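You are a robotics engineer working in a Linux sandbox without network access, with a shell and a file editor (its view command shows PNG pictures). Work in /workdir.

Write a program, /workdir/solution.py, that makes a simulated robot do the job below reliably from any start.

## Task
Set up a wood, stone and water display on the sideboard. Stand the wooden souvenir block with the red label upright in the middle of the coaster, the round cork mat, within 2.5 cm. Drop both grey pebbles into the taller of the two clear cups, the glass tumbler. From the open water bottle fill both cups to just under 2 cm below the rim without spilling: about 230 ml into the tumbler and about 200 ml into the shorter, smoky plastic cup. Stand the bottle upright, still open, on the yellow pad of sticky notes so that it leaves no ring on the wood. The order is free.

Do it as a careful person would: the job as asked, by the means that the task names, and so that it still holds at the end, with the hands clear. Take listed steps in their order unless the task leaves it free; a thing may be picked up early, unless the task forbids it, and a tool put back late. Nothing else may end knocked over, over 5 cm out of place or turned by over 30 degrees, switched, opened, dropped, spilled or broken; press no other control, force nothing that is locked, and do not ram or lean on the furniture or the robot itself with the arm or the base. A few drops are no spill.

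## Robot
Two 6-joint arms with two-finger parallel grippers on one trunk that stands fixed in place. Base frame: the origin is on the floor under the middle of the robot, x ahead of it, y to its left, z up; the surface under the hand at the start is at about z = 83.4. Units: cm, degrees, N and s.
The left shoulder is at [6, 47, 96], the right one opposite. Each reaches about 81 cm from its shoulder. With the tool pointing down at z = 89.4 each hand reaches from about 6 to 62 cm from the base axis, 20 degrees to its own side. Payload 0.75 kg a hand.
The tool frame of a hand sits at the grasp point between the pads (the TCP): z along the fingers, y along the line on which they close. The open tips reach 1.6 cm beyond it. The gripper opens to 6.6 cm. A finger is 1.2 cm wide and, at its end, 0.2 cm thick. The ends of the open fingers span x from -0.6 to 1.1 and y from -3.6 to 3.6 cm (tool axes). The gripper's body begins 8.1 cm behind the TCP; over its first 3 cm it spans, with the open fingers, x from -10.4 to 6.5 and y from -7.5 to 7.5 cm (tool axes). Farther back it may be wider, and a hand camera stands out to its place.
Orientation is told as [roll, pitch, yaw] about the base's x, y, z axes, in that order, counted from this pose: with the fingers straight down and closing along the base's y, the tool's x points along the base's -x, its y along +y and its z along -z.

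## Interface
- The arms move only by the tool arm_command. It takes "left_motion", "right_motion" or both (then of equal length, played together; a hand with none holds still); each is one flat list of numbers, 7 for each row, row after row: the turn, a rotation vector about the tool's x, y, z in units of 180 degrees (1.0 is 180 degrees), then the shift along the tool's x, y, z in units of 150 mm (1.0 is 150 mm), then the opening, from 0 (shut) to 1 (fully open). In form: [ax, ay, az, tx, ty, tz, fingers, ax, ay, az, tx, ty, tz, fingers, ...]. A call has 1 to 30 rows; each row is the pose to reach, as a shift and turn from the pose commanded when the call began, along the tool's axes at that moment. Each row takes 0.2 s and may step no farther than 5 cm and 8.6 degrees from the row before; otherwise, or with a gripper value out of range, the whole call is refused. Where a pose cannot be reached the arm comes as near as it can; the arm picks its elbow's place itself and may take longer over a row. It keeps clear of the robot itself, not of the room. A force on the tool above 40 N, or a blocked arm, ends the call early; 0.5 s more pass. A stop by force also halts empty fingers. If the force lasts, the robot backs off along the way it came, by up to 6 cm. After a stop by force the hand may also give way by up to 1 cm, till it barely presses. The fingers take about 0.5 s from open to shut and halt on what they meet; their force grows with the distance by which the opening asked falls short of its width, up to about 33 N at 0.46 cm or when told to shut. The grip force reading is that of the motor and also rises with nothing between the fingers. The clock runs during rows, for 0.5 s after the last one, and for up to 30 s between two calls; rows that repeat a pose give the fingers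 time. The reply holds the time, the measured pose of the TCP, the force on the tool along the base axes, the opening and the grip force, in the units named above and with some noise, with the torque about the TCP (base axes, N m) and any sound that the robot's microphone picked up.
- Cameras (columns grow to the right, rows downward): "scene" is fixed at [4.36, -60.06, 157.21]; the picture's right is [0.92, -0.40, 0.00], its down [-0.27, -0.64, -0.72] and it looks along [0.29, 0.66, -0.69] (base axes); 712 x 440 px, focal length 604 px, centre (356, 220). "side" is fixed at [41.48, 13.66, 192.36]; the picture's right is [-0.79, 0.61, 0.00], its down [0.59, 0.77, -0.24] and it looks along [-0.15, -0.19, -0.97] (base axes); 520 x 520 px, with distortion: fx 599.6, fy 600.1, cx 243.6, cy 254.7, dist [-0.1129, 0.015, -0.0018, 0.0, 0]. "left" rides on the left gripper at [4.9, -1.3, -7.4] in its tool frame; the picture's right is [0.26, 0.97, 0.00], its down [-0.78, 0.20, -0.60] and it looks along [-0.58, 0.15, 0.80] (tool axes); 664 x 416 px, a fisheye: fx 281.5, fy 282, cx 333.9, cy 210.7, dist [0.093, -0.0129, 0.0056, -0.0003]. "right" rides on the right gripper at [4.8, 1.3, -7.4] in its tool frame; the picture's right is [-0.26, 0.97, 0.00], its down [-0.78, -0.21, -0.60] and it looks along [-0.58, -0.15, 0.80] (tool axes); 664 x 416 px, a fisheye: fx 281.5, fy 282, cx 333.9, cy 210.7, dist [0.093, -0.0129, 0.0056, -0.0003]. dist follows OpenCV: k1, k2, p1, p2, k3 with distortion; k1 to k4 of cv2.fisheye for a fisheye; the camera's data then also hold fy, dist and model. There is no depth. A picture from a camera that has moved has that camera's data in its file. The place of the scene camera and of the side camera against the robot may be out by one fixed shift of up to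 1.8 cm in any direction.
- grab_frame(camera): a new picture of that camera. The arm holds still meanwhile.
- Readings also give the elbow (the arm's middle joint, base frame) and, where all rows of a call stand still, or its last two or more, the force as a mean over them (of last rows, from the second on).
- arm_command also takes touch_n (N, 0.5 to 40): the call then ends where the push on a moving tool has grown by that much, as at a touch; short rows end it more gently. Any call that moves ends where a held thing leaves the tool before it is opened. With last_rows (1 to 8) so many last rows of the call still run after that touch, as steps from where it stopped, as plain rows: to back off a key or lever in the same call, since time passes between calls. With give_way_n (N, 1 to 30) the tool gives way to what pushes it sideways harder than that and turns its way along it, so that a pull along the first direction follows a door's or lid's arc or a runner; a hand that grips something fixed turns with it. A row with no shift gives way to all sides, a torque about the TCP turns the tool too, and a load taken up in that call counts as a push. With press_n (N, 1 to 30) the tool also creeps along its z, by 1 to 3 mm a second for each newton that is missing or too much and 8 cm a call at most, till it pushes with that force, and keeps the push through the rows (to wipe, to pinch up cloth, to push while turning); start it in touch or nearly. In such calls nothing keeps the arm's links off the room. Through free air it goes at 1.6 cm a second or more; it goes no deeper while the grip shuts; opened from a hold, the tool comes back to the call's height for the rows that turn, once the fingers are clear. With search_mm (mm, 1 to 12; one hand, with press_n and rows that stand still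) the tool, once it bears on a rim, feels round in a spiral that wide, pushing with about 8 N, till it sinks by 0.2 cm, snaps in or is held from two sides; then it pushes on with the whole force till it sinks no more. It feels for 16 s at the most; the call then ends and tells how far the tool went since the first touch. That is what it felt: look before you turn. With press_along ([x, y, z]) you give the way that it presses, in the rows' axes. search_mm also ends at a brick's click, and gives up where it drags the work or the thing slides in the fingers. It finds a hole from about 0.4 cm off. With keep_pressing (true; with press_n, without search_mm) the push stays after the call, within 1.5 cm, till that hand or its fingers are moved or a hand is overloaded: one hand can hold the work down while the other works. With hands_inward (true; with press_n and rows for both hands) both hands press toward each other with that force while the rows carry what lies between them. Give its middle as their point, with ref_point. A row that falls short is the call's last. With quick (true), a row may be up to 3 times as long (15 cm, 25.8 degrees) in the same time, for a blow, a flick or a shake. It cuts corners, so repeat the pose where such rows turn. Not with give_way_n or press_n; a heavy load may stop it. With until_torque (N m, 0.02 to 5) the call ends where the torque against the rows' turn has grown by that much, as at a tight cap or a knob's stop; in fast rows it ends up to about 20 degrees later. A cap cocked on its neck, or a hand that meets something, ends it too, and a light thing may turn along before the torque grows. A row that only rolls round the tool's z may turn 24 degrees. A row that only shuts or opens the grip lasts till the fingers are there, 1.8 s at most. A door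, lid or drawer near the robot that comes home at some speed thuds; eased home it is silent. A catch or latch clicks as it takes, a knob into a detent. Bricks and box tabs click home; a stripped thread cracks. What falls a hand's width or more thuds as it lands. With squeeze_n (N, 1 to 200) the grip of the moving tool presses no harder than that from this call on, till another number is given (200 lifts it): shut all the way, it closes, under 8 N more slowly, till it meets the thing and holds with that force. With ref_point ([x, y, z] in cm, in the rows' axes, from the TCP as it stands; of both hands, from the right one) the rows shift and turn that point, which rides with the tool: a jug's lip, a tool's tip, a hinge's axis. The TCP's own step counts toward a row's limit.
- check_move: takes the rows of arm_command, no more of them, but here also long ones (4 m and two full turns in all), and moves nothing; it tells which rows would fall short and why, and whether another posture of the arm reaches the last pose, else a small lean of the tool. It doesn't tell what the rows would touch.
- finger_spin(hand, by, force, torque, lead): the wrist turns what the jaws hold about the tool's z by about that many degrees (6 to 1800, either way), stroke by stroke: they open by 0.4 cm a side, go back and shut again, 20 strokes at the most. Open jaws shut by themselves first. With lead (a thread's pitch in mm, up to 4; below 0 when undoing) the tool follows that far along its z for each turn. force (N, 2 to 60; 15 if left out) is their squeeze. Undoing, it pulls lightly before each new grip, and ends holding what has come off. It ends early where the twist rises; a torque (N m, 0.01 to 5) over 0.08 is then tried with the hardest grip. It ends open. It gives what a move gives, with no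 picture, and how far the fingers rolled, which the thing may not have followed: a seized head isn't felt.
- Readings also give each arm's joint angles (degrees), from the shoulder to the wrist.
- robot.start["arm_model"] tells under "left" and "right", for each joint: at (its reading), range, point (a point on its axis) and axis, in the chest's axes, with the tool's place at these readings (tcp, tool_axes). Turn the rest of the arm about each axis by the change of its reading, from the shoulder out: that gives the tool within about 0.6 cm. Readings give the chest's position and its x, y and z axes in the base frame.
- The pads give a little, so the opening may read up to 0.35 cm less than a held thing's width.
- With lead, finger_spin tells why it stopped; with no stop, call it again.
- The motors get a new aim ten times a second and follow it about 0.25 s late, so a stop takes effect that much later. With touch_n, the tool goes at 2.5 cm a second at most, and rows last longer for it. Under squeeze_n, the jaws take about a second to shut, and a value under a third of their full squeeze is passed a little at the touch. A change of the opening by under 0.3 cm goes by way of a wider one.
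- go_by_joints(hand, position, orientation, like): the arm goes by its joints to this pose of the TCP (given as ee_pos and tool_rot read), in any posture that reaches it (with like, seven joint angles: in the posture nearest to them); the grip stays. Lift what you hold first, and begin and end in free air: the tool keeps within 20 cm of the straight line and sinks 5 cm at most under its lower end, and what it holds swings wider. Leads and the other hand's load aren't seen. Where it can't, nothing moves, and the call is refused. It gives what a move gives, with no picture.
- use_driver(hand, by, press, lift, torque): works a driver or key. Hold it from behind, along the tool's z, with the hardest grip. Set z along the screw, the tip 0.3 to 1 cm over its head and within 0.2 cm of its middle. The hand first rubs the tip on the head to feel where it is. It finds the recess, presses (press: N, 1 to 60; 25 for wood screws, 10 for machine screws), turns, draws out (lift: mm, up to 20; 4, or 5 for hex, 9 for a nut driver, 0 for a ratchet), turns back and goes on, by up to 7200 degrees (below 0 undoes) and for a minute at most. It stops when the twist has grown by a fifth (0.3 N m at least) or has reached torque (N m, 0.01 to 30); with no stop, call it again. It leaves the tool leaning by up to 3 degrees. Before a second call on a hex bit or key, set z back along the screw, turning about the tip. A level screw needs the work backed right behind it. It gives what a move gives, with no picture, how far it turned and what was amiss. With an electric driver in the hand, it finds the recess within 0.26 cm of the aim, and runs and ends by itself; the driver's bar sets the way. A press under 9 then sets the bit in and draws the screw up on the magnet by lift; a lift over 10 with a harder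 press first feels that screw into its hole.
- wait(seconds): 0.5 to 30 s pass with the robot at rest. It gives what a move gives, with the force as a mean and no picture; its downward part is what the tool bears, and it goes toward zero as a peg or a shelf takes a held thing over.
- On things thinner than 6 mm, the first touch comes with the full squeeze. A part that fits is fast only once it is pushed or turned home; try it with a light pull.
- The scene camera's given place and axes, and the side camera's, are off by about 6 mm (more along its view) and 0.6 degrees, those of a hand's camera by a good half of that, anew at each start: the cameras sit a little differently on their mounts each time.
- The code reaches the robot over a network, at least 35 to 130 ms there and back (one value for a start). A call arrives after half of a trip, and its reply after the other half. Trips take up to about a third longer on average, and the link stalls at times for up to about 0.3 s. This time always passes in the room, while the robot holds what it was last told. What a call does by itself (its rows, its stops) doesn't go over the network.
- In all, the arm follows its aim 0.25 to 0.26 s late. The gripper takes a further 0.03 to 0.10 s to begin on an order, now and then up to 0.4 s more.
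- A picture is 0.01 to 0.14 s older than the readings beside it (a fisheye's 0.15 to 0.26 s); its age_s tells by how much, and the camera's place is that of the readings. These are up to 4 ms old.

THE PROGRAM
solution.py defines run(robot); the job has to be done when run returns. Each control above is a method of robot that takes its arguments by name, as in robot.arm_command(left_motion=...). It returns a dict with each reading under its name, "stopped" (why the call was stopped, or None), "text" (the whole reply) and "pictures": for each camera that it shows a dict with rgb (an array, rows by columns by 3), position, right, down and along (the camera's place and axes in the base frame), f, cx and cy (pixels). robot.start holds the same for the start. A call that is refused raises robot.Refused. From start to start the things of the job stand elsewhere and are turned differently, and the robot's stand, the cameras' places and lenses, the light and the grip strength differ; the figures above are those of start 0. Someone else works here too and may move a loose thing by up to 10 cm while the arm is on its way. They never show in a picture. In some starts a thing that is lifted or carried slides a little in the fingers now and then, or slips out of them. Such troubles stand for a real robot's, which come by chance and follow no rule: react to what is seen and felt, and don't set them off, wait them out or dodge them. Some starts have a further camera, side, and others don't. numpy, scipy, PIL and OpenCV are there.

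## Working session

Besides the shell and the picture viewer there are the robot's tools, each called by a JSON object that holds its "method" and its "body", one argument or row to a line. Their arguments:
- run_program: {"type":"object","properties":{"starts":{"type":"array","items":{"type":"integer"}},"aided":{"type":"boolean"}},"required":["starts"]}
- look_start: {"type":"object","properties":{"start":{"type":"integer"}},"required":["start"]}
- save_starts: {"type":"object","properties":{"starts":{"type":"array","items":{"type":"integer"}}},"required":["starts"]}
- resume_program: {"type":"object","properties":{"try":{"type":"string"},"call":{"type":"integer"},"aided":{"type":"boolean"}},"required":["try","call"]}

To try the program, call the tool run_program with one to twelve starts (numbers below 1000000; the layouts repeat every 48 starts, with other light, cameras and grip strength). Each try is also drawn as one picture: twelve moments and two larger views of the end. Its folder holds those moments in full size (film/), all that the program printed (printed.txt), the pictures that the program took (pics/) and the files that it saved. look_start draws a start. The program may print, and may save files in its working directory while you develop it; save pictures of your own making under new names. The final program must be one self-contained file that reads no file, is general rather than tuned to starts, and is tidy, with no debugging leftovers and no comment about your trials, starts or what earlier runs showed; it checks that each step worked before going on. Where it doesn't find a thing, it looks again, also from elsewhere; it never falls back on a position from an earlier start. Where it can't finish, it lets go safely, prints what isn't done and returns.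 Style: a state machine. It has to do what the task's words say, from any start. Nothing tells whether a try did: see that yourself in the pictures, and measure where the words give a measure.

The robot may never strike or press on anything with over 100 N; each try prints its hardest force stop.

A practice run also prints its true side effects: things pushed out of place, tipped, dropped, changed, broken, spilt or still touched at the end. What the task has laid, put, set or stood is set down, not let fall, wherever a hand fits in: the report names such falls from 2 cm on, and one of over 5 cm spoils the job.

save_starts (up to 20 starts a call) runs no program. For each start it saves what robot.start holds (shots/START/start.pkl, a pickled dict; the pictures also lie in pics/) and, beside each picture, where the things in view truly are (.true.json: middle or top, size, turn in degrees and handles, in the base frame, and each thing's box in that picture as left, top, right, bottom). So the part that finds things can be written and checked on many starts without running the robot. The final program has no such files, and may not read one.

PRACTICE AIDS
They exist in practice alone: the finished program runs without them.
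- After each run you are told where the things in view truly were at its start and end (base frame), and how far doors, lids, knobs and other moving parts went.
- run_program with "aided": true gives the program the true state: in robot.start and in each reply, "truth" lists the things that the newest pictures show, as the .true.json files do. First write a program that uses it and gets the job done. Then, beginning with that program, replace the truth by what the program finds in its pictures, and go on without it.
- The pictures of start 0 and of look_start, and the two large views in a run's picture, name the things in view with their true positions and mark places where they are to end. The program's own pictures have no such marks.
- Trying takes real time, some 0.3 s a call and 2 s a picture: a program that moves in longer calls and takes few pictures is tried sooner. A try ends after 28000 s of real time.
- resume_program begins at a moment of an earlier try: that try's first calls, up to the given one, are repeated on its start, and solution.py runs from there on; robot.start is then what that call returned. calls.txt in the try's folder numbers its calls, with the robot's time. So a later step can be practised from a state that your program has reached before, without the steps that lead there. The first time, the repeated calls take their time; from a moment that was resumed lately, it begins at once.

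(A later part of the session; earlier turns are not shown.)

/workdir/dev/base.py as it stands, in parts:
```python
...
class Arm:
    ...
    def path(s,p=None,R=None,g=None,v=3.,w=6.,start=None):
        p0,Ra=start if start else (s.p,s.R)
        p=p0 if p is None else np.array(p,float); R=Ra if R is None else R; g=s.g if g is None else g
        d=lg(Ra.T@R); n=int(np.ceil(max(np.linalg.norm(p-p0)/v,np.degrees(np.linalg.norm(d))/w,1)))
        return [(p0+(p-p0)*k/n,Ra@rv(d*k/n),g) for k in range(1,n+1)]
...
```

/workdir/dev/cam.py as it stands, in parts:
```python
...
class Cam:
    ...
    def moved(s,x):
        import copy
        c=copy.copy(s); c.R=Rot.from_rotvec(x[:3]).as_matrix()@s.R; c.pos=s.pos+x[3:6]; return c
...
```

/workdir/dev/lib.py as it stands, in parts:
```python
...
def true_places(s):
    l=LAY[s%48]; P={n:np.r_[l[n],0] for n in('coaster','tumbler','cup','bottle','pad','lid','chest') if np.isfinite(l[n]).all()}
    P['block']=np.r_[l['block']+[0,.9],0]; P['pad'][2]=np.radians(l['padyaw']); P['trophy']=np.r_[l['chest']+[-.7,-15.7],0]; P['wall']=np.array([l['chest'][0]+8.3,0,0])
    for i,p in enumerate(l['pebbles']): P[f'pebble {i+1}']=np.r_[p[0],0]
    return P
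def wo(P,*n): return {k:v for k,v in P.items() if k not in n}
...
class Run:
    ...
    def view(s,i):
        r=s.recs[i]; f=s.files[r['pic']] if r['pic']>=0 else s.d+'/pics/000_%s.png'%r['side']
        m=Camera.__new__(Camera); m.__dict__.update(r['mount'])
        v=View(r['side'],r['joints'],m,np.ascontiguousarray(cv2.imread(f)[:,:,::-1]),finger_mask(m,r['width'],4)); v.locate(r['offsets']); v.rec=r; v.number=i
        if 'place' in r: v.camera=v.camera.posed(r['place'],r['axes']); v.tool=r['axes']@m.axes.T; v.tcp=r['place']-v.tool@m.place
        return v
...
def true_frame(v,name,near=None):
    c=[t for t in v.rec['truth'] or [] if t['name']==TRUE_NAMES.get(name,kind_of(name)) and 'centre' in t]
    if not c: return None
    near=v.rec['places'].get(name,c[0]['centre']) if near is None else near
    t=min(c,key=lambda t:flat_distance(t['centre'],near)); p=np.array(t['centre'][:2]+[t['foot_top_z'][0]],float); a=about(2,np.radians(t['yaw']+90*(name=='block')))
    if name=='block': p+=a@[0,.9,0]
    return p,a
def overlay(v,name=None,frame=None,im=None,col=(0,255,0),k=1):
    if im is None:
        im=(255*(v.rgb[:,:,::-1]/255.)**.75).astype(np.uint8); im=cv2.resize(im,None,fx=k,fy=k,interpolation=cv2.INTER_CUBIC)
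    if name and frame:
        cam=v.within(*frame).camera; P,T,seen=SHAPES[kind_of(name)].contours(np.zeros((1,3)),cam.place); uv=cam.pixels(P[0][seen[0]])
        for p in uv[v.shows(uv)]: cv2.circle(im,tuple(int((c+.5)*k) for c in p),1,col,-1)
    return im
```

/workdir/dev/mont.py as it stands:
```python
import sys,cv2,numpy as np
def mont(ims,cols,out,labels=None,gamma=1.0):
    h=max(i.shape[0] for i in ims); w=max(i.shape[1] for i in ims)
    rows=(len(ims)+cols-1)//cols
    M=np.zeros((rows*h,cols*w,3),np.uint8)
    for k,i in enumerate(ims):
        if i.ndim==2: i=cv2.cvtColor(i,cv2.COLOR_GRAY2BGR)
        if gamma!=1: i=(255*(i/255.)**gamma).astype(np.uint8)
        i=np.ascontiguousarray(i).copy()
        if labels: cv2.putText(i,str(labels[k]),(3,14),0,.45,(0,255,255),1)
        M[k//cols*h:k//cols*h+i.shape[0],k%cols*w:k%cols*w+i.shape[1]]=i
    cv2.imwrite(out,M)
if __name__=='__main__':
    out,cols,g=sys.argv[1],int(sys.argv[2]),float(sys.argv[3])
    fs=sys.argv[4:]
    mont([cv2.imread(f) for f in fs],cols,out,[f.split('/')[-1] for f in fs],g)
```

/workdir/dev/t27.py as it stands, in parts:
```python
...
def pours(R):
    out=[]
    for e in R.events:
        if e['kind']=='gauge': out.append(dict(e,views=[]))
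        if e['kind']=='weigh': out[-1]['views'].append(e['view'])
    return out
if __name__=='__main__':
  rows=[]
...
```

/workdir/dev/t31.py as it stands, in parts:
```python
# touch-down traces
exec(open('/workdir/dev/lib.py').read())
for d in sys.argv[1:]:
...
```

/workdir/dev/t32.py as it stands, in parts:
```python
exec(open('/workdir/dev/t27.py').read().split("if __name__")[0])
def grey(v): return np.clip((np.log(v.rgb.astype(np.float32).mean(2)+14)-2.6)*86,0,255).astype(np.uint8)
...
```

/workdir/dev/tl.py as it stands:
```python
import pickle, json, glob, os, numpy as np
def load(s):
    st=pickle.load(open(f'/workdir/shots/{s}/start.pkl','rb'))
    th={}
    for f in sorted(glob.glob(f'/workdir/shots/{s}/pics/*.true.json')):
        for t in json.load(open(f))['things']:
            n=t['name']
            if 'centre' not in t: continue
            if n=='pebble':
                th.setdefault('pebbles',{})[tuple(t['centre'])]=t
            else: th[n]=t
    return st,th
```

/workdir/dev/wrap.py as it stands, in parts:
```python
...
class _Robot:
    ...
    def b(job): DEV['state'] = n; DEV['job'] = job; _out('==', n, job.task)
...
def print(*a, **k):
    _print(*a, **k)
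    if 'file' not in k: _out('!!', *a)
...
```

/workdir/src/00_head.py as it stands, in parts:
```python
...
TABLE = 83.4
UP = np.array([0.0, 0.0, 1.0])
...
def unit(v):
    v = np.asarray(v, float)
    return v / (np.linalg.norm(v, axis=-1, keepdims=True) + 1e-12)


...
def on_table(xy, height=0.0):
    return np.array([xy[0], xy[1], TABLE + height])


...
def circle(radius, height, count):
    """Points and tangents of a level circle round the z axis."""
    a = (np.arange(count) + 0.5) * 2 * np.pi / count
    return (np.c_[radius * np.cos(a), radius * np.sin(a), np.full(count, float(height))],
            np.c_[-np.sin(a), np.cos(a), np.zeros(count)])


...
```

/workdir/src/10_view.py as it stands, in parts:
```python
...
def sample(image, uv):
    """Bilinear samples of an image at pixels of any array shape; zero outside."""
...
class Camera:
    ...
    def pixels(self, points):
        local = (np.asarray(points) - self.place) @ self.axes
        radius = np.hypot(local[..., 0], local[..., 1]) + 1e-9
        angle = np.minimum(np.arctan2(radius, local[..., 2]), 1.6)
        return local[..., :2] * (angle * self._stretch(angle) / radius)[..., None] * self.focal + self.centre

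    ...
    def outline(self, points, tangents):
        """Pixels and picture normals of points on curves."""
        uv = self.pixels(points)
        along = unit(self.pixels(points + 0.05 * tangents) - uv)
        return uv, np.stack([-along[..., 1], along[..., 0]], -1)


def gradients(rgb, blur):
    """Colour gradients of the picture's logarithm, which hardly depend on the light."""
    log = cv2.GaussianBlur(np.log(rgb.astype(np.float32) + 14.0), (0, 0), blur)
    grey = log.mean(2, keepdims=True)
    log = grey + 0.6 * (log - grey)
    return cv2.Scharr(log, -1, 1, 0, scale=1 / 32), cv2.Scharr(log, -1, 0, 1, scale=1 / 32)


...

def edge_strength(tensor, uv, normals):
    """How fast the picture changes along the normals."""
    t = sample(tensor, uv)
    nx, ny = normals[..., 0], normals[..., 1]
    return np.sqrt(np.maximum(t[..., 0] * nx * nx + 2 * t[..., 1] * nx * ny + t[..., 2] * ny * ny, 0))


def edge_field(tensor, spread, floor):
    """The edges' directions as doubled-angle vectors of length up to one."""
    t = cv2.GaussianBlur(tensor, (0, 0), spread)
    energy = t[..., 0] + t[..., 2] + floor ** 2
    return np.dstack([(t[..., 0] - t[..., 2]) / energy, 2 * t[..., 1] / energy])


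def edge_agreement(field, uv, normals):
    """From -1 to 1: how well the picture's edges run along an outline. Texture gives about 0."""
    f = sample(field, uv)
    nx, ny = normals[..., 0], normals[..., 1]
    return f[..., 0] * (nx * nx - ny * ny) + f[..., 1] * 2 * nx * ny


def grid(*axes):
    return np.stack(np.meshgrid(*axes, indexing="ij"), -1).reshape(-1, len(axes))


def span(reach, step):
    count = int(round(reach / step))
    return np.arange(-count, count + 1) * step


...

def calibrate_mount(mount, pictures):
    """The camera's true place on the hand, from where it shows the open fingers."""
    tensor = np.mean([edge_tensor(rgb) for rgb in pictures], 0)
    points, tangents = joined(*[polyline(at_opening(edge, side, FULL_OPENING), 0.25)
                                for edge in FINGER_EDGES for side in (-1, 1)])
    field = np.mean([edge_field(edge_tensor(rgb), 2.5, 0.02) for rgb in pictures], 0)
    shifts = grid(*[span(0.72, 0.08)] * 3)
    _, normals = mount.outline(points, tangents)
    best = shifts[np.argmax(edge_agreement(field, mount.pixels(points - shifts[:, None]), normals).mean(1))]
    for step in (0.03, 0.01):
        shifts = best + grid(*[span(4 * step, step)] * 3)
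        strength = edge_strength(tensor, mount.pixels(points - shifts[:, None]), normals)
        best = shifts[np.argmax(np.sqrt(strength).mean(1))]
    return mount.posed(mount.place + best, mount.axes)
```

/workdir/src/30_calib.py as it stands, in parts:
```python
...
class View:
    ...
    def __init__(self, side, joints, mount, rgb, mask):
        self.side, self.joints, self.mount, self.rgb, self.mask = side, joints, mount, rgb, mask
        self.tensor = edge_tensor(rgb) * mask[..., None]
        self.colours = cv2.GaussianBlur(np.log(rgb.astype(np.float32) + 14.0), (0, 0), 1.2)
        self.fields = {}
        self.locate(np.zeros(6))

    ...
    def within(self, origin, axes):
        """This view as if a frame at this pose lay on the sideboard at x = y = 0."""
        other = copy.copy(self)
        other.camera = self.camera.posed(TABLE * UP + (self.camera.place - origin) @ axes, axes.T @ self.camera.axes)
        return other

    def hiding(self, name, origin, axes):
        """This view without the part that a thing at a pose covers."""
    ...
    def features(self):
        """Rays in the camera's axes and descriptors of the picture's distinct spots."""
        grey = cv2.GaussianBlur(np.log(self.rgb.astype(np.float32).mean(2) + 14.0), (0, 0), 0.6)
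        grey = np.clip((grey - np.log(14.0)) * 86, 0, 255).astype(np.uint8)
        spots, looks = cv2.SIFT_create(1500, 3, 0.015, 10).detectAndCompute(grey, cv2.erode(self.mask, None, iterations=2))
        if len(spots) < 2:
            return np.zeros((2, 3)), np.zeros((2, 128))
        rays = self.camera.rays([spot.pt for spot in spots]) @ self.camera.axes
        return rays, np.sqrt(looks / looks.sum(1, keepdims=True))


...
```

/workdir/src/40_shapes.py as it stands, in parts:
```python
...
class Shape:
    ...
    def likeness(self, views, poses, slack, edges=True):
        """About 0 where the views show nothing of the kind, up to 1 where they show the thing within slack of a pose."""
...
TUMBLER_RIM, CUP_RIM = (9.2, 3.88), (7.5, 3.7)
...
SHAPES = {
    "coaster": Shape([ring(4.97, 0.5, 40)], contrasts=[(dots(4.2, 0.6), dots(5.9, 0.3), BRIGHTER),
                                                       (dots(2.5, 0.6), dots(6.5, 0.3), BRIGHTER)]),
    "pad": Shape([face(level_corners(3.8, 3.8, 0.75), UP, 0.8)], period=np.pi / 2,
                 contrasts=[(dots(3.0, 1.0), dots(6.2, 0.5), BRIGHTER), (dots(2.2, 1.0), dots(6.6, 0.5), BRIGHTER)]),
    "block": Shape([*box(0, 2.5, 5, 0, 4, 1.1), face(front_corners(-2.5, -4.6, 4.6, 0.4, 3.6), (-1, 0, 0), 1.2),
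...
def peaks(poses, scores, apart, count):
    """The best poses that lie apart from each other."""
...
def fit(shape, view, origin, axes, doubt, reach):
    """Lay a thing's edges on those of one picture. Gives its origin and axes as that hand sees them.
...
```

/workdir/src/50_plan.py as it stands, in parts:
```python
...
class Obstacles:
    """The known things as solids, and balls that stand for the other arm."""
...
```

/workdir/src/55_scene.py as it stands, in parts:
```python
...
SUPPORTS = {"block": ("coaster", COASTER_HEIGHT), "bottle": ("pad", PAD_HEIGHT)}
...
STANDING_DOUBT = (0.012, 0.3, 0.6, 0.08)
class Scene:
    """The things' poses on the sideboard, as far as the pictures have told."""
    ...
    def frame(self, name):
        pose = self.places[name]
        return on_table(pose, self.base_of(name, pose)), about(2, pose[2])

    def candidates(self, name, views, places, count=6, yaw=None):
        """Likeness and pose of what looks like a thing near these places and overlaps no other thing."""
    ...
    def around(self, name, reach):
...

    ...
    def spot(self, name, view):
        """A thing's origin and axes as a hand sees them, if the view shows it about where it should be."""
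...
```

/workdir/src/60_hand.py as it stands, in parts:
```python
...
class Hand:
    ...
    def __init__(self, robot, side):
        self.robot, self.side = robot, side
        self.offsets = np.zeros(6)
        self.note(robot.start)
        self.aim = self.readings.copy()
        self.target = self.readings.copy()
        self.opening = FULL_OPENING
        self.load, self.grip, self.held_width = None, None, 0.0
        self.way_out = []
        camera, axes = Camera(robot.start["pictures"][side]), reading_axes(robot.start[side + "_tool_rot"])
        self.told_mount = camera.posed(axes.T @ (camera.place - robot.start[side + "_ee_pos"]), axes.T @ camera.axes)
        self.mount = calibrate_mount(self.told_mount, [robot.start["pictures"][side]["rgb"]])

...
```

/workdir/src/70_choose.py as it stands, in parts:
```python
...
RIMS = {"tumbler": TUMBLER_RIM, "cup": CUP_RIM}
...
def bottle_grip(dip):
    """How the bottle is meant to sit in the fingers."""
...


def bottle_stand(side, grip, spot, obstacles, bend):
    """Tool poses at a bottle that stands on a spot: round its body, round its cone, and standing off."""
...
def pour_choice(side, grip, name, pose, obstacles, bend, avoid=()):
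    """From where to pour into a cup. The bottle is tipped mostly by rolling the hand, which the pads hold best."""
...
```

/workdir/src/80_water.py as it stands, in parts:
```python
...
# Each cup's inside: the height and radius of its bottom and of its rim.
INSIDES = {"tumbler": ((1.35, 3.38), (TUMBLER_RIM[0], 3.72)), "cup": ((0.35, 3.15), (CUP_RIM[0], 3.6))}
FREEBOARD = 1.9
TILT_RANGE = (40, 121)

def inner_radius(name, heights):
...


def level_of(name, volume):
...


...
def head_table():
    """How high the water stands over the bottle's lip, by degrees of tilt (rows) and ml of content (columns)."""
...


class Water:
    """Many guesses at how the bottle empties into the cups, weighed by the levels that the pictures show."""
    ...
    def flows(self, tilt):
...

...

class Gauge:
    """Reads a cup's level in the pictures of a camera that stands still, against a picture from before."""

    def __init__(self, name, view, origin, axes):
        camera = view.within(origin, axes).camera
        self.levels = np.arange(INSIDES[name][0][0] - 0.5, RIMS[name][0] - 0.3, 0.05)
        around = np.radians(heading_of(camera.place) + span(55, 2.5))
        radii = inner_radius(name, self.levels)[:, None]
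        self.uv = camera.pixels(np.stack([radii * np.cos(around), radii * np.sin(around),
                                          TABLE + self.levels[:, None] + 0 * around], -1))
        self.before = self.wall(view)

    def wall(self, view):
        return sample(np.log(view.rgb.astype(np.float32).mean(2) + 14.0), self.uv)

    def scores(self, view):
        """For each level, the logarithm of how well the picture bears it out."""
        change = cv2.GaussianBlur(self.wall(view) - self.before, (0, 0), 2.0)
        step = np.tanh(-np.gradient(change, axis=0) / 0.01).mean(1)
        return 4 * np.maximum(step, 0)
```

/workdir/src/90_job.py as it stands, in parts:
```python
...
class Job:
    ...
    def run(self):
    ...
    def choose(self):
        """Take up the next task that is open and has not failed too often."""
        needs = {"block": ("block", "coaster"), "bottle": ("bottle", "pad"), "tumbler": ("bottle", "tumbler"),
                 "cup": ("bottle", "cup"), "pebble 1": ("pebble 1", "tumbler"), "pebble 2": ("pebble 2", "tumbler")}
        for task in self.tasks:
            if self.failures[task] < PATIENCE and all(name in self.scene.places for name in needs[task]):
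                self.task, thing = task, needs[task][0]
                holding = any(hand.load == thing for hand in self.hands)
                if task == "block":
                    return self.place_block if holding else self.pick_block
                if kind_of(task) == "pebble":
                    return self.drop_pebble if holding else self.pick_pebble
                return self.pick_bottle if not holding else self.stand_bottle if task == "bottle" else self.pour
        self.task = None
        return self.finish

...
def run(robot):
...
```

View /workdir/v/a.png

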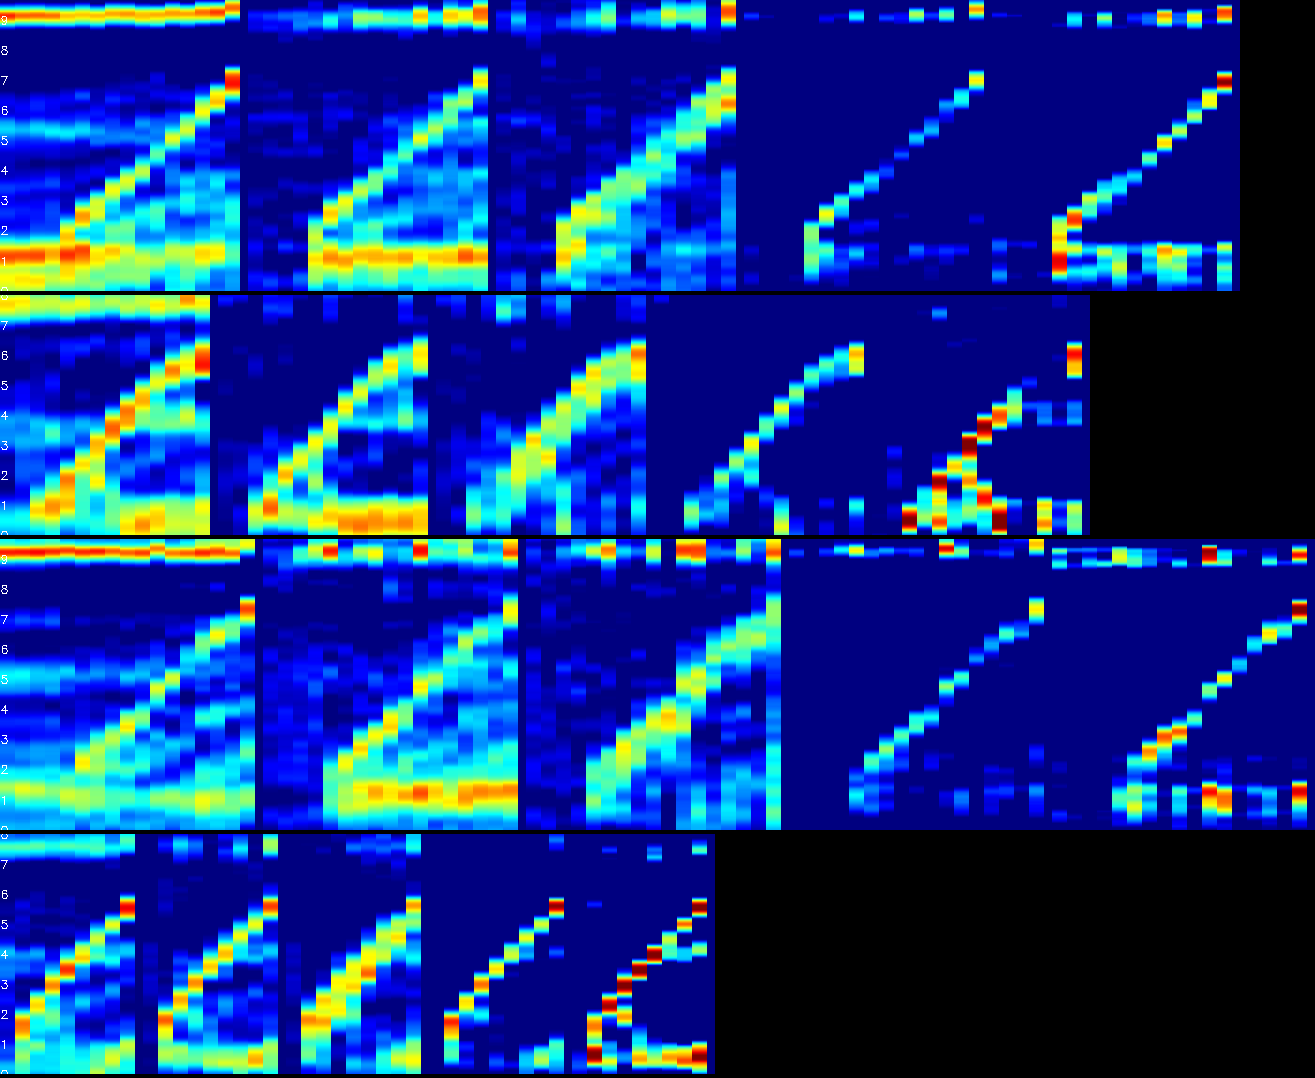

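```bash
cd /workdir && cat > dev/t33.py <<'E'
# bottle unrolled + raw
exec(open('/workdir/dev/lib.py').read())
ims=[];lab=[]
for a in sys.argv[1:]:
    d,vs=a.split(':'); R=Run(d)
    for i in map(int,vs.split(',')):
        v=R.view(i); ev=[e for e in R.events if e.get('view')==i and e['kind']=='spot' and e['name']=='bottle' and e['result']]
        fr=ev[0]['result'] if ev else fit(SHAPES['bottle'],v,*true_frame(v,'bottle'),STANDING_DOUBT,.5)
        cam=v.within(*fr).camera; H=np.arange(22,-1,-1/36); t=unit(cam.place*[1,1,0]); s=np.cross(UP,t); X=np.arange(-4,4,1/36)
        P=TABLE*UP+H[:,None,None]*UP+X[None,:,None]*s
        im=sample(v.rgb[:,:,::-1].copy(),cam.pixels(P)); im=np.clip(255*(im/np.percentile(im,99))**.7,0,255).astype(np.uint8)
        for h in range(22): cv2.putText(im,str(h),(0,int((22-h)*36)+4),0,.4,(0,255,255),1); im[int((22-h)*36),20:30]=im[int((22-h)*36),-20:]=(0,255,255)
        ims.append(im); lab.append('%s %d'%(d[4:],i)); print(d,i,cam.place-TABLE*UP)
if os.path.exists('v/a.png'): os.remove('v/a.png')
mont(ims,len(ims),'v/a.png',lab)
E
python dev/t33.py 010_start2:24,69,70 010_start101:31,71
```

```text
010_start2 24 [-12.79   8.97  13.69]
010_start2 69 [ 6.19 16.7  32.25]
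010_start2 70 [-13.27  11.42  33.25]
010_start101 31 [-9.28 13.37 14.19]
010_start101 71 [ 0.9  33.33 21.66]
```

View /workdir/v/a.png

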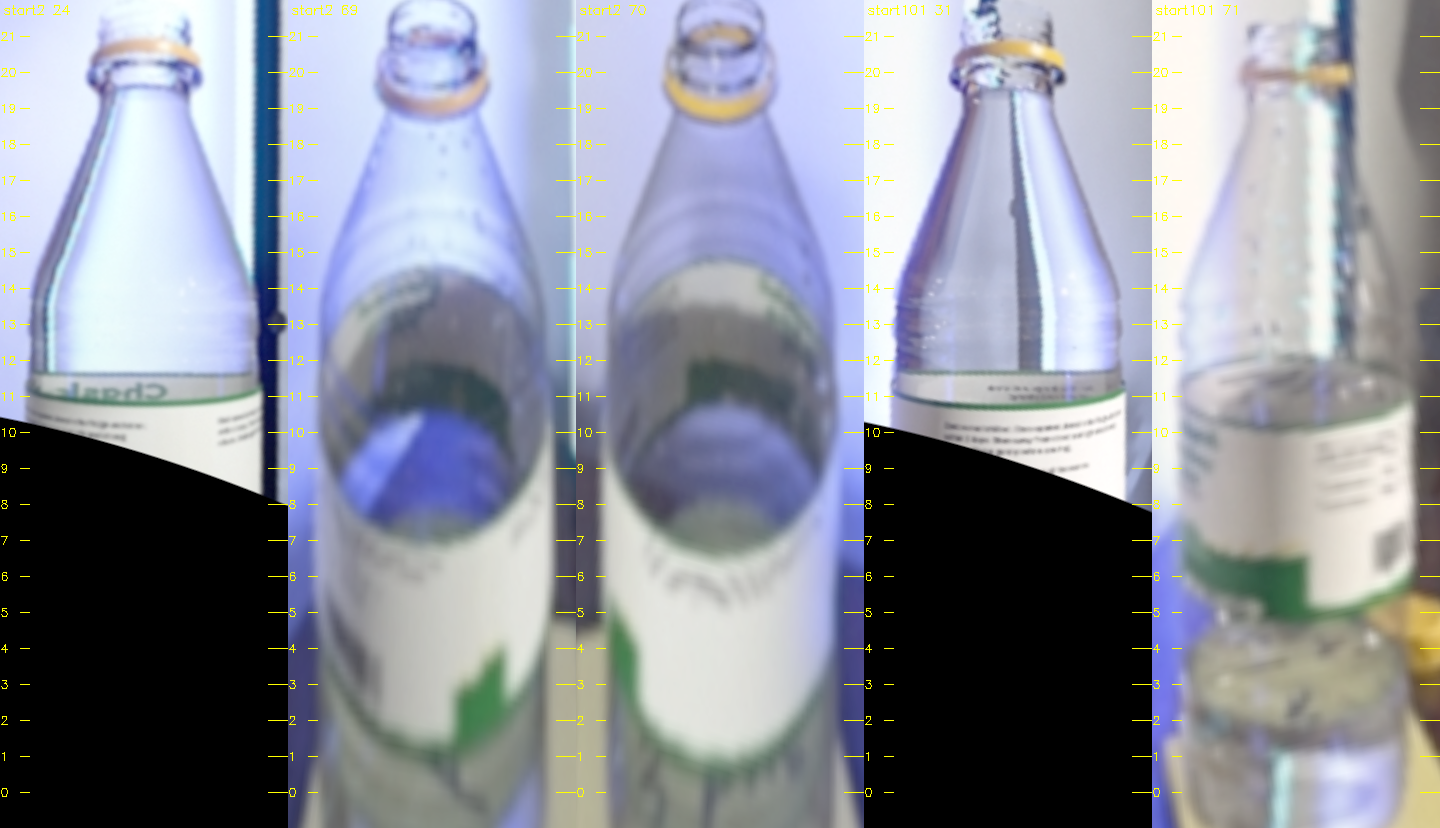

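```bash
cd /workdir && cp -r src v/src_run010 && python - <<'E'
import re
p='src/80_water.py'; s=open(p).read()
s=s[:s.index('class Gauge')]+'''class Gauge:
    """Reads a cup's level in the pictures of a camera that stands still: a ring that is there, is new and has moved."""

    def __init__(self, name, view, origin, axes):
        camera = view.within(origin, axes).camera
        self.levels = np.arange(INSIDES[name][0][0] - 0.3, RIMS[name][0] - 0.6, 0.05)
        points, tangents = circle(1.0, 0.0, 90)
        radii = inner_radius(name, self.levels) - MENISCUS
        self.rings = camera.outline(points * radii[:, None, None] + (TABLE + self.levels)[:, None, None] * UP, tangents)
        self.rim = camera.outline(points * (RIMS[name][1] - 0.08) + (TABLE + RIMS[name][0]) * UP, tangents)
        near = cv2.circle(np.zeros_like(view.mask), camera.pixels(on_table([0, 0], 5)).astype(int).tolist(), 150, 1, -1)
        self.grey = view.grey
        self.spots = cv2.goodFeaturesToTrack(self.grey, 200, 0.01, 6, mask=near * view.mask)
        self.first = self.last = log_colours(view.rgb)

    def steadied(self, view):
        """A picture, laid on the first one."""
        spots = cv2.calcOpticalFlowPyrLK(self.grey, view.grey, self.spots, None, winSize=(15, 15))[0]
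        warp = cv2.estimateAffinePartial2D(spots, self.spots, ransacReprojThreshold=0.7)[0]
        return view.rgb if warp is None else cv2.warpAffine(view.rgb, warp, view.mask.shape[::-1], flags=cv2.INTER_CUBIC)

    def scores(self, view):
        """For each level, counted from where the rim shows, how well a picture bears it out."""
        now = log_colours(self.steadied(view))
        fields = [edge_field(edge_tensor(now - earlier), 1.0, 0.008) for earlier in (0.0, self.first, self.last)]
        self.last = now
        shifts = grid(span(5, 0.25), span(5, 0.25))
        at_rim = edge_agreement(fields[0], self.rim[0] + shifts[:, None], self.rim[1]).mean(1)
        shift = shifts[np.argmax(at_rim - 0.002 * (shifts ** 2).sum(1))]
        field = np.average(fields, axis=0, weights=(2, 1, 1)).astype(np.float32)
        self.shift, self.at_rim = shift, at_rim.max()
        return edge_agreement(field, self.rings[0] + shift, self.rings[1]).mean(1)
'''
s=s.replace('FREEBOARD = 1.9\n','FREEBOARD, MENISCUS = 1.85, 0.22\n')
s=s.replace('((0.35, 3.15), (CUP_RIM[0], 3.6))','((0.4, 3.3), (CUP_RIM[0], 3.6))')
open(p,'w').write(s)
p='src/10_view.py'; s=open(p).read()
a=s.index('def gradients'); b=s.index('def edge_strength')
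s=s[:a]+'''def log_colours(rgb):
    """The picture's logarithm, whose differences hardly depend on the light."""
    return np.log(rgb.astype(np.float32) + 14.0)


def edge_tensor(log):
    """Products of the colour gradients, with the grey ones counting most."""
    log = cv2.GaussianBlur(log, (0, 0), 0.7)
    grey = log.mean(2, keepdims=True)
    log = grey + 0.6 * (log - grey)
    gx, gy = cv2.Scharr(log, -1, 1, 0, scale=1 / 32), cv2.Scharr(log, -1, 0, 1, scale=1 / 32)
    return np.dstack([(gx * gx).mean(2), (gx * gy).mean(2), (gy * gy).mean(2)])


'''+s[b:]
s=s.replace('''def calibrate_mount(mount, pictures):
    """The camera's true place on the hand, from where it shows the open fingers."""
    tensor = np.mean([edge_tensor(rgb) for rgb in pictures], 0)''','''def calibrate_mount(mount, rgb):
    """The camera's true place on the hand, from where it shows the open fingers."""
    tensor = edge_tensor(log_colours(rgb))''').replace('''    field = np.mean([edge_field(edge_tensor(rgb), 2.5, 0.02) for rgb in pictures], 0)
''','''    field = edge_field(tensor, 2.5, 0.02)
''')
open(p,'w').write(s)
p='src/30_calib.py'; s=open(p).read()
s=s.replace('''        self.tensor = edge_tensor(rgb) * mask[..., None]
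        self.colours = cv2.GaussianBlur(np.log(rgb.astype(np.float32) + 14.0), (0, 0), 1.2)
''','''        self.tensor = edge_tensor(log_colours(rgb)) * mask[..., None]
        self.colours = cv2.GaussianBlur(log_colours(rgb), (0, 0), 1.2)
        grey = cv2.GaussianBlur(log_colours(rgb.mean(2)), (0, 0), 0.6)
        self.grey = np.clip((grey - np.log(14.0)) * 86, 0, 255).astype(np.uint8)
''').replace('''        grey = cv2.GaussianBlur(np.log(self.rgb.astype(np.float32).mean(2) + 14.0), (0, 0), 0.6)
        grey = np.clip((grey - np.log(14.0)) * 86, 0, 255).astype(np.uint8)
        spots, looks = cv2.SIFT_create(1500, 3, 0.015, 10).detectAndCompute(grey, cv2.erode(self.mask, None, iterations=2))
''','''        sift = cv2.SIFT_create(1500, 3, 0.015, 10)
        spots, looks = sift.detectAndCompute(self.grey, cv2.erode(self.mask, None, iterations=2))
''')
open(p,'w').write(s)
p='src/60_hand.py'; s=open(p).read()
s=s.replace('[robot.start["pictures"][side]["rgb"]])','robot.start["pictures"][side]["rgb"])')
open(p,'w').write(s)
E
cat > dev/t34.py <<'E'
exec(open('/workdir/dev/t27.py').read().split("if __name__")[0])
rows=[]; OUT={}
for d in sys.argv[1:]:
  for dd in sorted(glob.glob('runs/'+d)):
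    R=Run(dd[5:]); row=[]
    for P in pours(R):
        if not P['views']: continue
        G=Gauge(P['name'],R.view(P['view']),P['origin'],P['axes']); S=[]; o=''
        for i in P['views']:
            s=G.scores(R.view(i)); S.append(s); OUT[R.name,i]=(G.levels,s); o+=' %.2f(%d)'%(G.levels[s.argmax()],s.max()*100)
        print(R.name,P['name'],o,'| shift',G.shift,'rim %.2f'%G.at_rim)
        im=cv2.applyColorMap(np.clip(np.repeat(np.array(S).T[::-1],14,1)*380,0,255).astype(np.uint8),cv2.COLORMAP_JET)
        for h in range(1,int(G.levels[-1])+1): cv2.putText(im,str(h),(0,int((G.levels[-1]-h)*20)+4),0,.35,(255,255,255),1)
        row.append(np.pad(im,((160-len(im),0),(0,6),(0,0))))
    if row: rows.append(np.hstack(row))
pickle.dump(OUT,open('v/scores.pkl','wb'))
W=max(r.shape[1] for r in rows)
if os.path.exists('v/a.png'): os.remove('v/a.png')
rows=[np.pad(r,((0,4),(0,W-r.shape[1]),(0,0))) for r in rows]
mont(rows,2,'v/a.png',None)
E
python dev/t34.py '010*'
```

```text
010_start101 tumbler  1.30(24) 1.35(27) 1.30(25) 1.35(23) 1.05(37) 2.10(46) 2.45(44) 3.00(42) 3.55(44) 3.75(42) 4.60(45) 4.80(40) 5.15(35) 1.05(39) 6.55(45) 1.05(41) 7.15(54) | shift [-0.5   2.25] rim 0.76
010_start101 cup  3.35(13) 1.55(60) 2.10(51) 2.75(58) 3.30(57) 3.90(55) 4.45(46) 0.35(47) 5.20(70) | shift [-1.75  2.25] rim 0.46
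010_start2 tumbler  1.30(37) 1.25(35) 1.25(37) 1.35(30) 1.15(56) 1.15(58) 1.10(48) 1.25(44) 3.70(41) 4.05(34) 1.10(34) 1.20(39) 5.25(40) 1.15(45) 6.25(46) 6.75(60) | shift [0.   1.75] rim 0.68
010_start2 cup  0.50(16) 0.60(18) 0.65(42) 0.70(48) 1.80(50) 2.10(48) 2.85(49) 3.35(53) 0.10(52) 0.20(54) 0.45(44) 5.45(49) 5.40(43) 5.65(62) | shift [-2.5  1.5] rim 0.51
```

```bash
cd /workdir && cat > dev/t35.py <<'E'
# fit flow model to measured levels
exec(open('/workdir/dev/t27.py').read().split("if __name__")[0])
SC=pickle.load(open('v/scores.pkl','rb')); heads=head_table(); print('capacity',heads.shape[1])
for dd in sorted(glob.glob('runs/'+sys.argv[1])):
    R=Run(dd[5:]); ev=[e for e in R.events if e['kind'] in('run','weigh')]
    def meas(e):
        L,s=SC[R.name,e['view']]; s=np.where(L>INSIDES[e['name']][0][0]+.8,s,0); return L[s.argmax()] if s.max()>.33 else np.nan
    M=np.array([meas(e) for e in ev if e['kind']=='weigh'])
    def sim(x):
        W=Water.__new__(Water); W.heads=heads; W.content=np.array([x[0]]); W.ease=np.array([x[1]]); W.poured={n:np.zeros(1) for n in INSIDES}; out=[]
        for e in ev:
            k=e['name']=='cup'; W.bias=np.array([x[2+k]])
            if e['kind']=='run': W.run(e['name'],*e['args'])
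            else: out.append(level_of(e['name'],(W.poured[e['name']][0]-.2*W.flows(last)[0])/x[4+k]))
            if e['kind']=='run': last=e['args'][0][1]
        return np.array(out),W
    for free in (0,1):
        x0=np.array([485,25,0,0,1,1.]); sd=np.array([15,15,3,3,.1 if free else 1e-4,.1 if free else 1e-4])
        r=least_squares(lambda z:np.r_[np.nan_to_num(sim(x0+z*sd)[0]-M)/.12,z],np.zeros(6),diff_step=1e-2,loss='soft_l1',jac=lambda z:np.array([(np.r_[np.nan_to_num(sim(x0+(z+d)*sd)[0]-M)/.12,z+d]-np.r_[np.nan_to_num(sim(x0+(z-d)*sd)[0]-M)/.12,z-d])/.1 for d in np.eye(6)*.05]).T)
        x=x0+r.x*sd; o,W=sim(x); print(R.name,x,'left %.0f'%W.content[0],'cost %.1f'%r.cost); print('  ',(o-M)[np.isfinite(M)])
E
python dev/t35.py '010*'
```

```text
capacity 489
010_start101 [483.26  18.71  -2.01  -1.17   1.     1.  ] left 83 cost 12.0
   [-0.05  0.07 -0.03 -0.16  0.13 -0.16  0.23  0.41 -0.14  0.    0.1  -0.16 -0.31 -0.15 -0.14  0.   -0.01  0.04  0.12  0.2 ]
010_start101 [484.56  16.91  -1.92  -0.01   0.99   1.15] left 65 cost 9.3
   [-0.03  0.08 -0.02 -0.16  0.13 -0.17  0.22  0.39 -0.16 -0.01  0.1  -0.15 -0.18 -0.02 -0.01  0.07  0.   -0.02  0.    0.03]
010_start2 [488.47  24.39   0.23  -1.36   1.     1.  ] left 74 cost 9.8
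   [-0.09  0.   -0.09 -0.09 -0.02  0.04 -0.04  0.25 -0.12  0.18  0.04 -0.02 -0.09  0.09 -0.13 -0.05 -0.06 -0.08  0.03  0.07  0.41  0.35]
010_start2 [488.28  25.51   0.32  -1.11   1.02   1.03] left 67 cost 7.7
   [-0.09  0.   -0.08 -0.09 -0.02  0.05 -0.04  0.25 -0.12  0.16  0.02  0.02 -0.05  0.12 -0.08 -0.02 -0.05 -0.09 -0.02  0.01  0.32  0.25]
```

```bash
cd /workdir && grep -n "refind" runs/0*/dev.txt | cut -c1-200; cat > dev/t36.py <<'E'
exec(open('/workdir/dev/lib.py').read())
for d,sets,n in (('010_start2',[(69,70),(78,79),(87,88),(69,),(70,),(78,),(79,),(68,70)],'bottle'),('010_start101',[(71,)],'bottle'),('010_start101',[(17,),(17,18),(18,19),(24,)],'block'),('010_start2',[(17,),(17,18)],'block')):
    R=Run(d); sup,h=SUPPORTS[n]
    for ids in sets:
        V=[R.view(i) for i in ids]; S=Scene(); S.places={k:p.copy() for k,p in V[0].rec['places'].items()}
        tb,tp=true_frame(V[0],n)[0],(true_frame(V[0],sup) or true_frame(R.view(ids[0]-2),sup))[0]; t0=time.time()
        F=S.candidates(n,[v.within(on_table([0,0],h),np.eye(3)) for v in V],S.around(n,13))
        if not F: print(d,ids,'none'); continue
        S.places[n]=F[0][1]; G=S.candidates(sup,[v.hiding(n,*S.frame(n)) for v in V],S.around(sup,3))
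        print(d,ids,n,'%.2f'%F[0][0],F[0][1][:2]-tb[:2],'2nd %.2f'%(F[1][0] if F[1:] else 0),sup,[('%.2f'%s,p[:2]-tp[:2]) for s,p in G[:2]],'%.1fs'%(time.time()-t0))
E
python dev/t36.py
```

```text
runs/010_start101/dev.txt:157:411 483.2    refind pad [86, 87] [(0.56, array([ 52.1, -20.6])), (0.56, array([ 52.3, -20.6]))] truth [ 52.8 -20.1  83.4]
runs/010_start101/dev.txt:177:467 551.6    refind bottle [95, 96] [(0.52, array([ 52.1, -20.4]))] truth [ 52.2 -20.1  84.4]
runs/010_start2/dev.txt:102:304 327.3    refind bottle [69, 70] [(0.53, array([ 53.1, -35.1]))] truth [ 53.  -34.9  84.4]
runs/010_start2/dev.txt:121:355 389.1    refind bottle [78, 79] [(0.53, array([ 52.6, -34.9]))] truth [ 52.5 -34.6  84.4]
runs/010_start2/dev.txt:140:409 451.4    refind bottle [87, 88] [(0.53, array([ 53.1, -35.7]))] truth [ 53.1 -35.4  84.4]
runs/010_start2/dev.txt:159:461 513.8    refind bottle [96, 97] [(0.55, array([ 53.2, -35.6]))] truth [ 53.1 -35.5  84.4]
runs/010_start2/dev.txt:178:514 576.9    refind bottle [105, 106] [(0.55, array([ 53.1, -35.7]))] truth [ 53.  -35.6  84.4]
010_start2 (69, 70) bottle 0.72 [-0.22 -0.08] 2nd 0.00 pad [('0.62', array([-0.36,  0.17])), ('0.59', array([-0.11,  0.42]))] 0.2s
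010_start2 (78, 79) bottle 0.73 [-0.23  0.01] 2nd 0.00 pad [('0.50', array([-0.88, -0.17])), ('0.47', array([-0.18, -0.67]))] 0.2s
010_start2 (87, 88) bottle 0.70 [-0.3   0.01] 2nd 0.00 pad [('0.65', array([-0.29,  0.14])), ('0.64', array([-0.29,  0.39]))] 0.2s
010_start2 (69,) bottle 0.69 [-0.22  0.07] 2nd 0.41 pad [('0.58', array([-0.41,  0.57])), ('0.56', array([-0.41,  0.52]))] 0.1s
010_start2 (70,) bottle 0.70 [-0.22 -0.08] 2nd 0.38 pad [('0.55', array([-0.56, -0.03])), ('0.54', array([-0.41,  0.12]))] 0.1s
010_start2 (78,) bottle 0.68 [-0.38  0.01] 2nd 0.39 pad [('0.45', array([-0.88,  0.68])), ('0.44', array([-0.33,  0.93]))] 0.1s
010_start2 (79,) bottle 0.70 [-0.23  0.01] 2nd 0.41 pad [('0.51', array([-0.88, -0.32])), ('0.48', array([ 0.12, -0.82]))] 0.1s
010_start2 (68, 70) bottle 0.55 [-0.22 -0.08] 2nd 0.00 pad [('0.56', array([-1.11, -0.13])), ('0.56', array([-1.01,  0.27]))] 0.2s
010_start101 (71,) bottle 0.49 [-0.44 -0.34] 2nd 0.35 pad [('0.61', array([-0.96,  0.46])), ('0.57', array([-0.56,  0.31]))] 0.1s
010_start101 (17,) block 0.51 [0.   0.28] 2nd 0.47 coaster [] 0.5s
010_start101 (17, 18) block 0.56 [-0.1   0.38] 2nd 0.54 coaster [] 0.9s
010_start101 (18, 19) block 0.58 [-0.36 -0.74] 2nd 0.50 coaster [] 0.9s
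010_start101 (24,) block 0.60 [-0.15 -0.36] 2nd 0.54 coaster [('0.56', array([ 0.02, -0.  ]))] 0.4s
010_start2 (17,) block 0.54 [ 0.29 -0.28] 2nd 0.44 coaster [('0.54', array([-0.02,  0.11]))] 0.5s
010_start2 (17, 18) block 0.51 [ 0.29 -0.28] 2nd 0.00 coaster [] 0.4s
```

```bash
cd /workdir && cat > dev/t37.py <<'E'
exec(open('/workdir/dev/lib.py').read())
ims=[];lab=[]
for dd in sorted(glob.glob('runs/'+sys.argv[1])):
    R=Run(dd[5:])
    for i,r in enumerate(R.recs):
        if r['state']!='drop_pebble': continue
        v=R.view(i); S=Scene(); S.places={k:p.copy() for k,p in r['places'].items()}; fr=S.spot('tumbler',v)
        if not fr: print('no tumbler'); continue
        w=v.within(fr[0]+1.35*UP,fr[1]); P=grid(span(2.6,.2),span(2.6,.2)); P=P[np.hypot(*P.T)<2.6]
        poses=np.c_[P,0*P[:,0]]; sc=SHAPES['pebble'].likeness([w],poses,.12); pk=peaks(poses,sc,1.6,3)
        print(R.name,i,r['task'],'held' if r['loads']['right'][0] else 'after',[(round(SHAPES['pebble'].likeness([w],p[None],.12)[0],2),p[:2]) for p in pk])
        c=w.camera.pixels(on_table([0,0],2)); ims.append(cv2.resize(cv2.getRectSubPix(overlay(v),(160,160),tuple(c)),None,fx=2,fy=2)); lab.append('%s %d'%(R.name[4:],i))
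if os.path.exists('v/a.png'): os.remove('v/a.png')
mont(ims,4,'v/a.png',lab)
E
python dev/t37.py '010*' | sed 's/np.float64//g;s/array//g'
```

```text
010_start101 26 pebble 1 held [((0.25), ([ 2.2, -0.6])), ((0.23), ([1.2, 1.8])), ((0.22), ([-2.4, -0.2]))]
010_start101 27 pebble 1 after [((0.73), ([0. , 1.4])), ((0.31), ([-1.8, -1. ])), ((0.26), ([2.2, 0.6]))]
010_start101 29 pebble 2 held [((0.72), ([-0.2,  1.4])), ((0.26), ([ 0.6, -1.4])), ((0.26), ([-2.2,  0.4]))]
010_start101 30 pebble 2 after [((0.65), ([-0.2,  1.6])), ((0.4), ([ 1.8, -0.8])), ((0.23), ([-0.8, -0.8]))]
010_start2 19 pebble 1 held [((0.24), ([1.2, 1.6])), ((0.23), ([ 1.6, -0.6])), ((0.23), ([-0.2, -1.6]))]
010_start2 20 pebble 1 after [((0.75), ([1., 2.])), ((0.27), ([-1.2,  2.2])), ((0.23), ([-0.6, -1.8]))]
010_start2 22 pebble 2 held [((0.73), ([1.2, 1.6])), ((0.29), ([-0.2, -2.4])), ((0.22), ([ 1.4, -2. ]))]
010_start2 23 pebble 2 after [((0.72), ([1., 2.])), ((0.62), ([-0.6,  0. ])), ((0.31), ([-0.8, -2.2]))]
```

View /workdir/v/a.png

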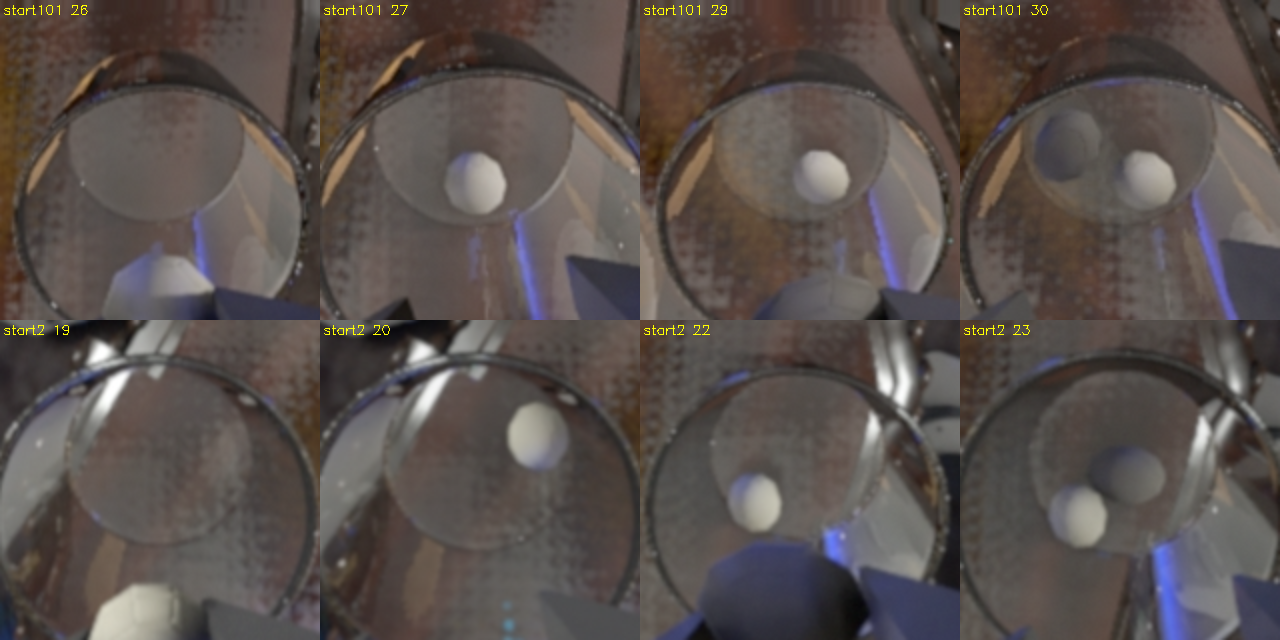

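```bash
cd /workdir && cat dev/t17.py dev/t16.py | head -60
```

```text
exec(open('/workdir/dev/t16.py').read().split('for s in')[0])
for s in range(48):
    P=true_places(s); o='%2d'%s; m=[]
    for h in(Lh,Rh):
        c=block_pick(h,P['block'],on_table(P['coaster'],.6),Obstacles(wo(P,'block','coaster'))); o+=' %s %.1f #%d'%(h.side,c.cost,c.values[0]); m.append(c.cost)
    P['block']=P['coaster']; pm=0
    for n in('pebble 1','pebble 2'): c=pebble_pick(Rh,P[n],Obstacles(wo(P,n))); o+=' p %.1f/%d,%d,%d'%(c.cost,*c.values); del P[n]; pm=max(pm,c.cost)
    if m[0]>6 or pm>6: print(o)
exec(open('/workdir/dev/lib.py').read())
class H:
    def __init__(s,side,p):
        s.side=side; s.joints=inverse(side,np.array(p,float),tool_axes(0,85),1)[0]; s.bend=1; s.mount=given_mount(load(0)[0],side)
Lh,Rh=H('left',(24,36,118)),H('right',(26,-40,118))
for s in range(int(sys.argv[1]),48,2):
    t0=time.time(); P=true_places(s); o='%2d'%s
    c=block_pick(Lh,P['block'],on_table(P['coaster'],.6),Obstacles(wo(P,'block','coaster'))); o+=' blk %.1f #%d'%(c.cost,c.values[0])
    P['block']=P['coaster']
    for n in('pebble 1','pebble 2'): c=pebble_pick(Rh,P[n],Obstacles(wo(P,n))); o+=' p %.1f/%d'%(c.cost,c.values[1]); del P[n]
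    o+=' d %.1f'%pebble_drop(Rh,P['tumbler'],Obstacles(wo(P,'tumbler'))).cost
    best=None; Q=wo(P,'bottle')
    for dip in(10,20):
        for bend in(1,-1):
            g=bottle_grip(dip); C=[bottle_stand('right',g,on_table(P['bottle']),Obstacles(Q),bend)]+[pour_choice('right',g,n,P[n],Obstacles(Q),bend) for n in('tumbler','cup')]+[bottle_stand('right',g,on_table(P['pad'],1),Obstacles(Q),bend)]
            t=sum(c.cost for c in C)
            if best is None or t<best[0]: best=(t,dip,bend,C,g)
    t,dip,bend,C,g=best; o+=' | dip%d b%d'%(dip,bend)+' g %.1f/%d'%(C[0].cost,np.degrees(C[0].values))+' s %.1f/%d'%(C[3].cost,np.degrees(C[3].values))
    body=Body('right',6,np.c_[g[0]+BOTTLE_BALLS[:,:3]@g[1].T,BOTTLE_BALLS[:,3]])
    for c,n in zip(C[1:3],('tumbler','cup')):
        cen=body.centres(c.joints[1::2]); balls=np.c_[cen.reshape(-1,3),np.resize(body.radii,cen.shape[:-1]).ravel()]
        v=viewpoint(Lh,n,Q,balls,[52,45,60],[22,26,30,35,40])
        o+=' | %.1f %d,%d,%.0f v%.1f %d,%d,%d'%(c.cost,*c.values,v.cost,*v.values)
    print(o,'%.0fs'%(time.time()-t0))
```

```bash
cd /workdir && cat > dev/t38.py <<'E'
exec(open('/workdir/dev/lib.py').read())
GRASP_HEIGHT=float(sys.argv[1]); out=[]
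for s in range(48):
    P=true_places(s); P['block']=P['coaster']; Q=wo(P,'bottle','pebble 1','pebble 2'); O=Obstacles(Q); best=None
    for dip in(10,20):
        for bend in(1,-1):
            g=bottle_grip(dip); C=[bottle_stand('right',g,on_table(P['bottle']),O,bend)]
            if C[0].cost>100: continue
            C+=[pour_choice('right',g,n,P[n],O,bend) for n in('tumbler','cup')]+[bottle_stand('right',g,on_table(P['pad'],1),O,bend)]
            t=sum(c.cost for c in C)
            if best is None or t<best[0]: best=(t,dip,bend,[c.cost for c in C],C[1].values[1:],C[2].values[1:])
    out.append(best)
T=np.array([b[3] for b in out]); print(GRASP_HEIGHT,'mean',T.mean(0),'max',T.max(0),'dip20',sum(b[1]==20 for b in out),'extra',np.mean([[b[4][1],b[5][1]] for b in out],0))
print([(s,np.round(b[3],0).tolist()) for s,b in enumerate(out) if max(b[3])>7])
E
(OMP_NUM_THREADS=1 python dev/t38.py 11.3 & OMP_NUM_THREADS=1 python dev/t38.py 9.5; wait)
```

```text
9.5 mean [0.   1.33 1.61 0.01] max [0.   1.34 4.88 0.13] dip20 21 extra [1.2  1.55]
[]
11.3 mean [0.   1.38 1.74 0.01] max [0.   1.44 4.75 0.13] dip20 15 extra [1.2  1.62]
[]
```

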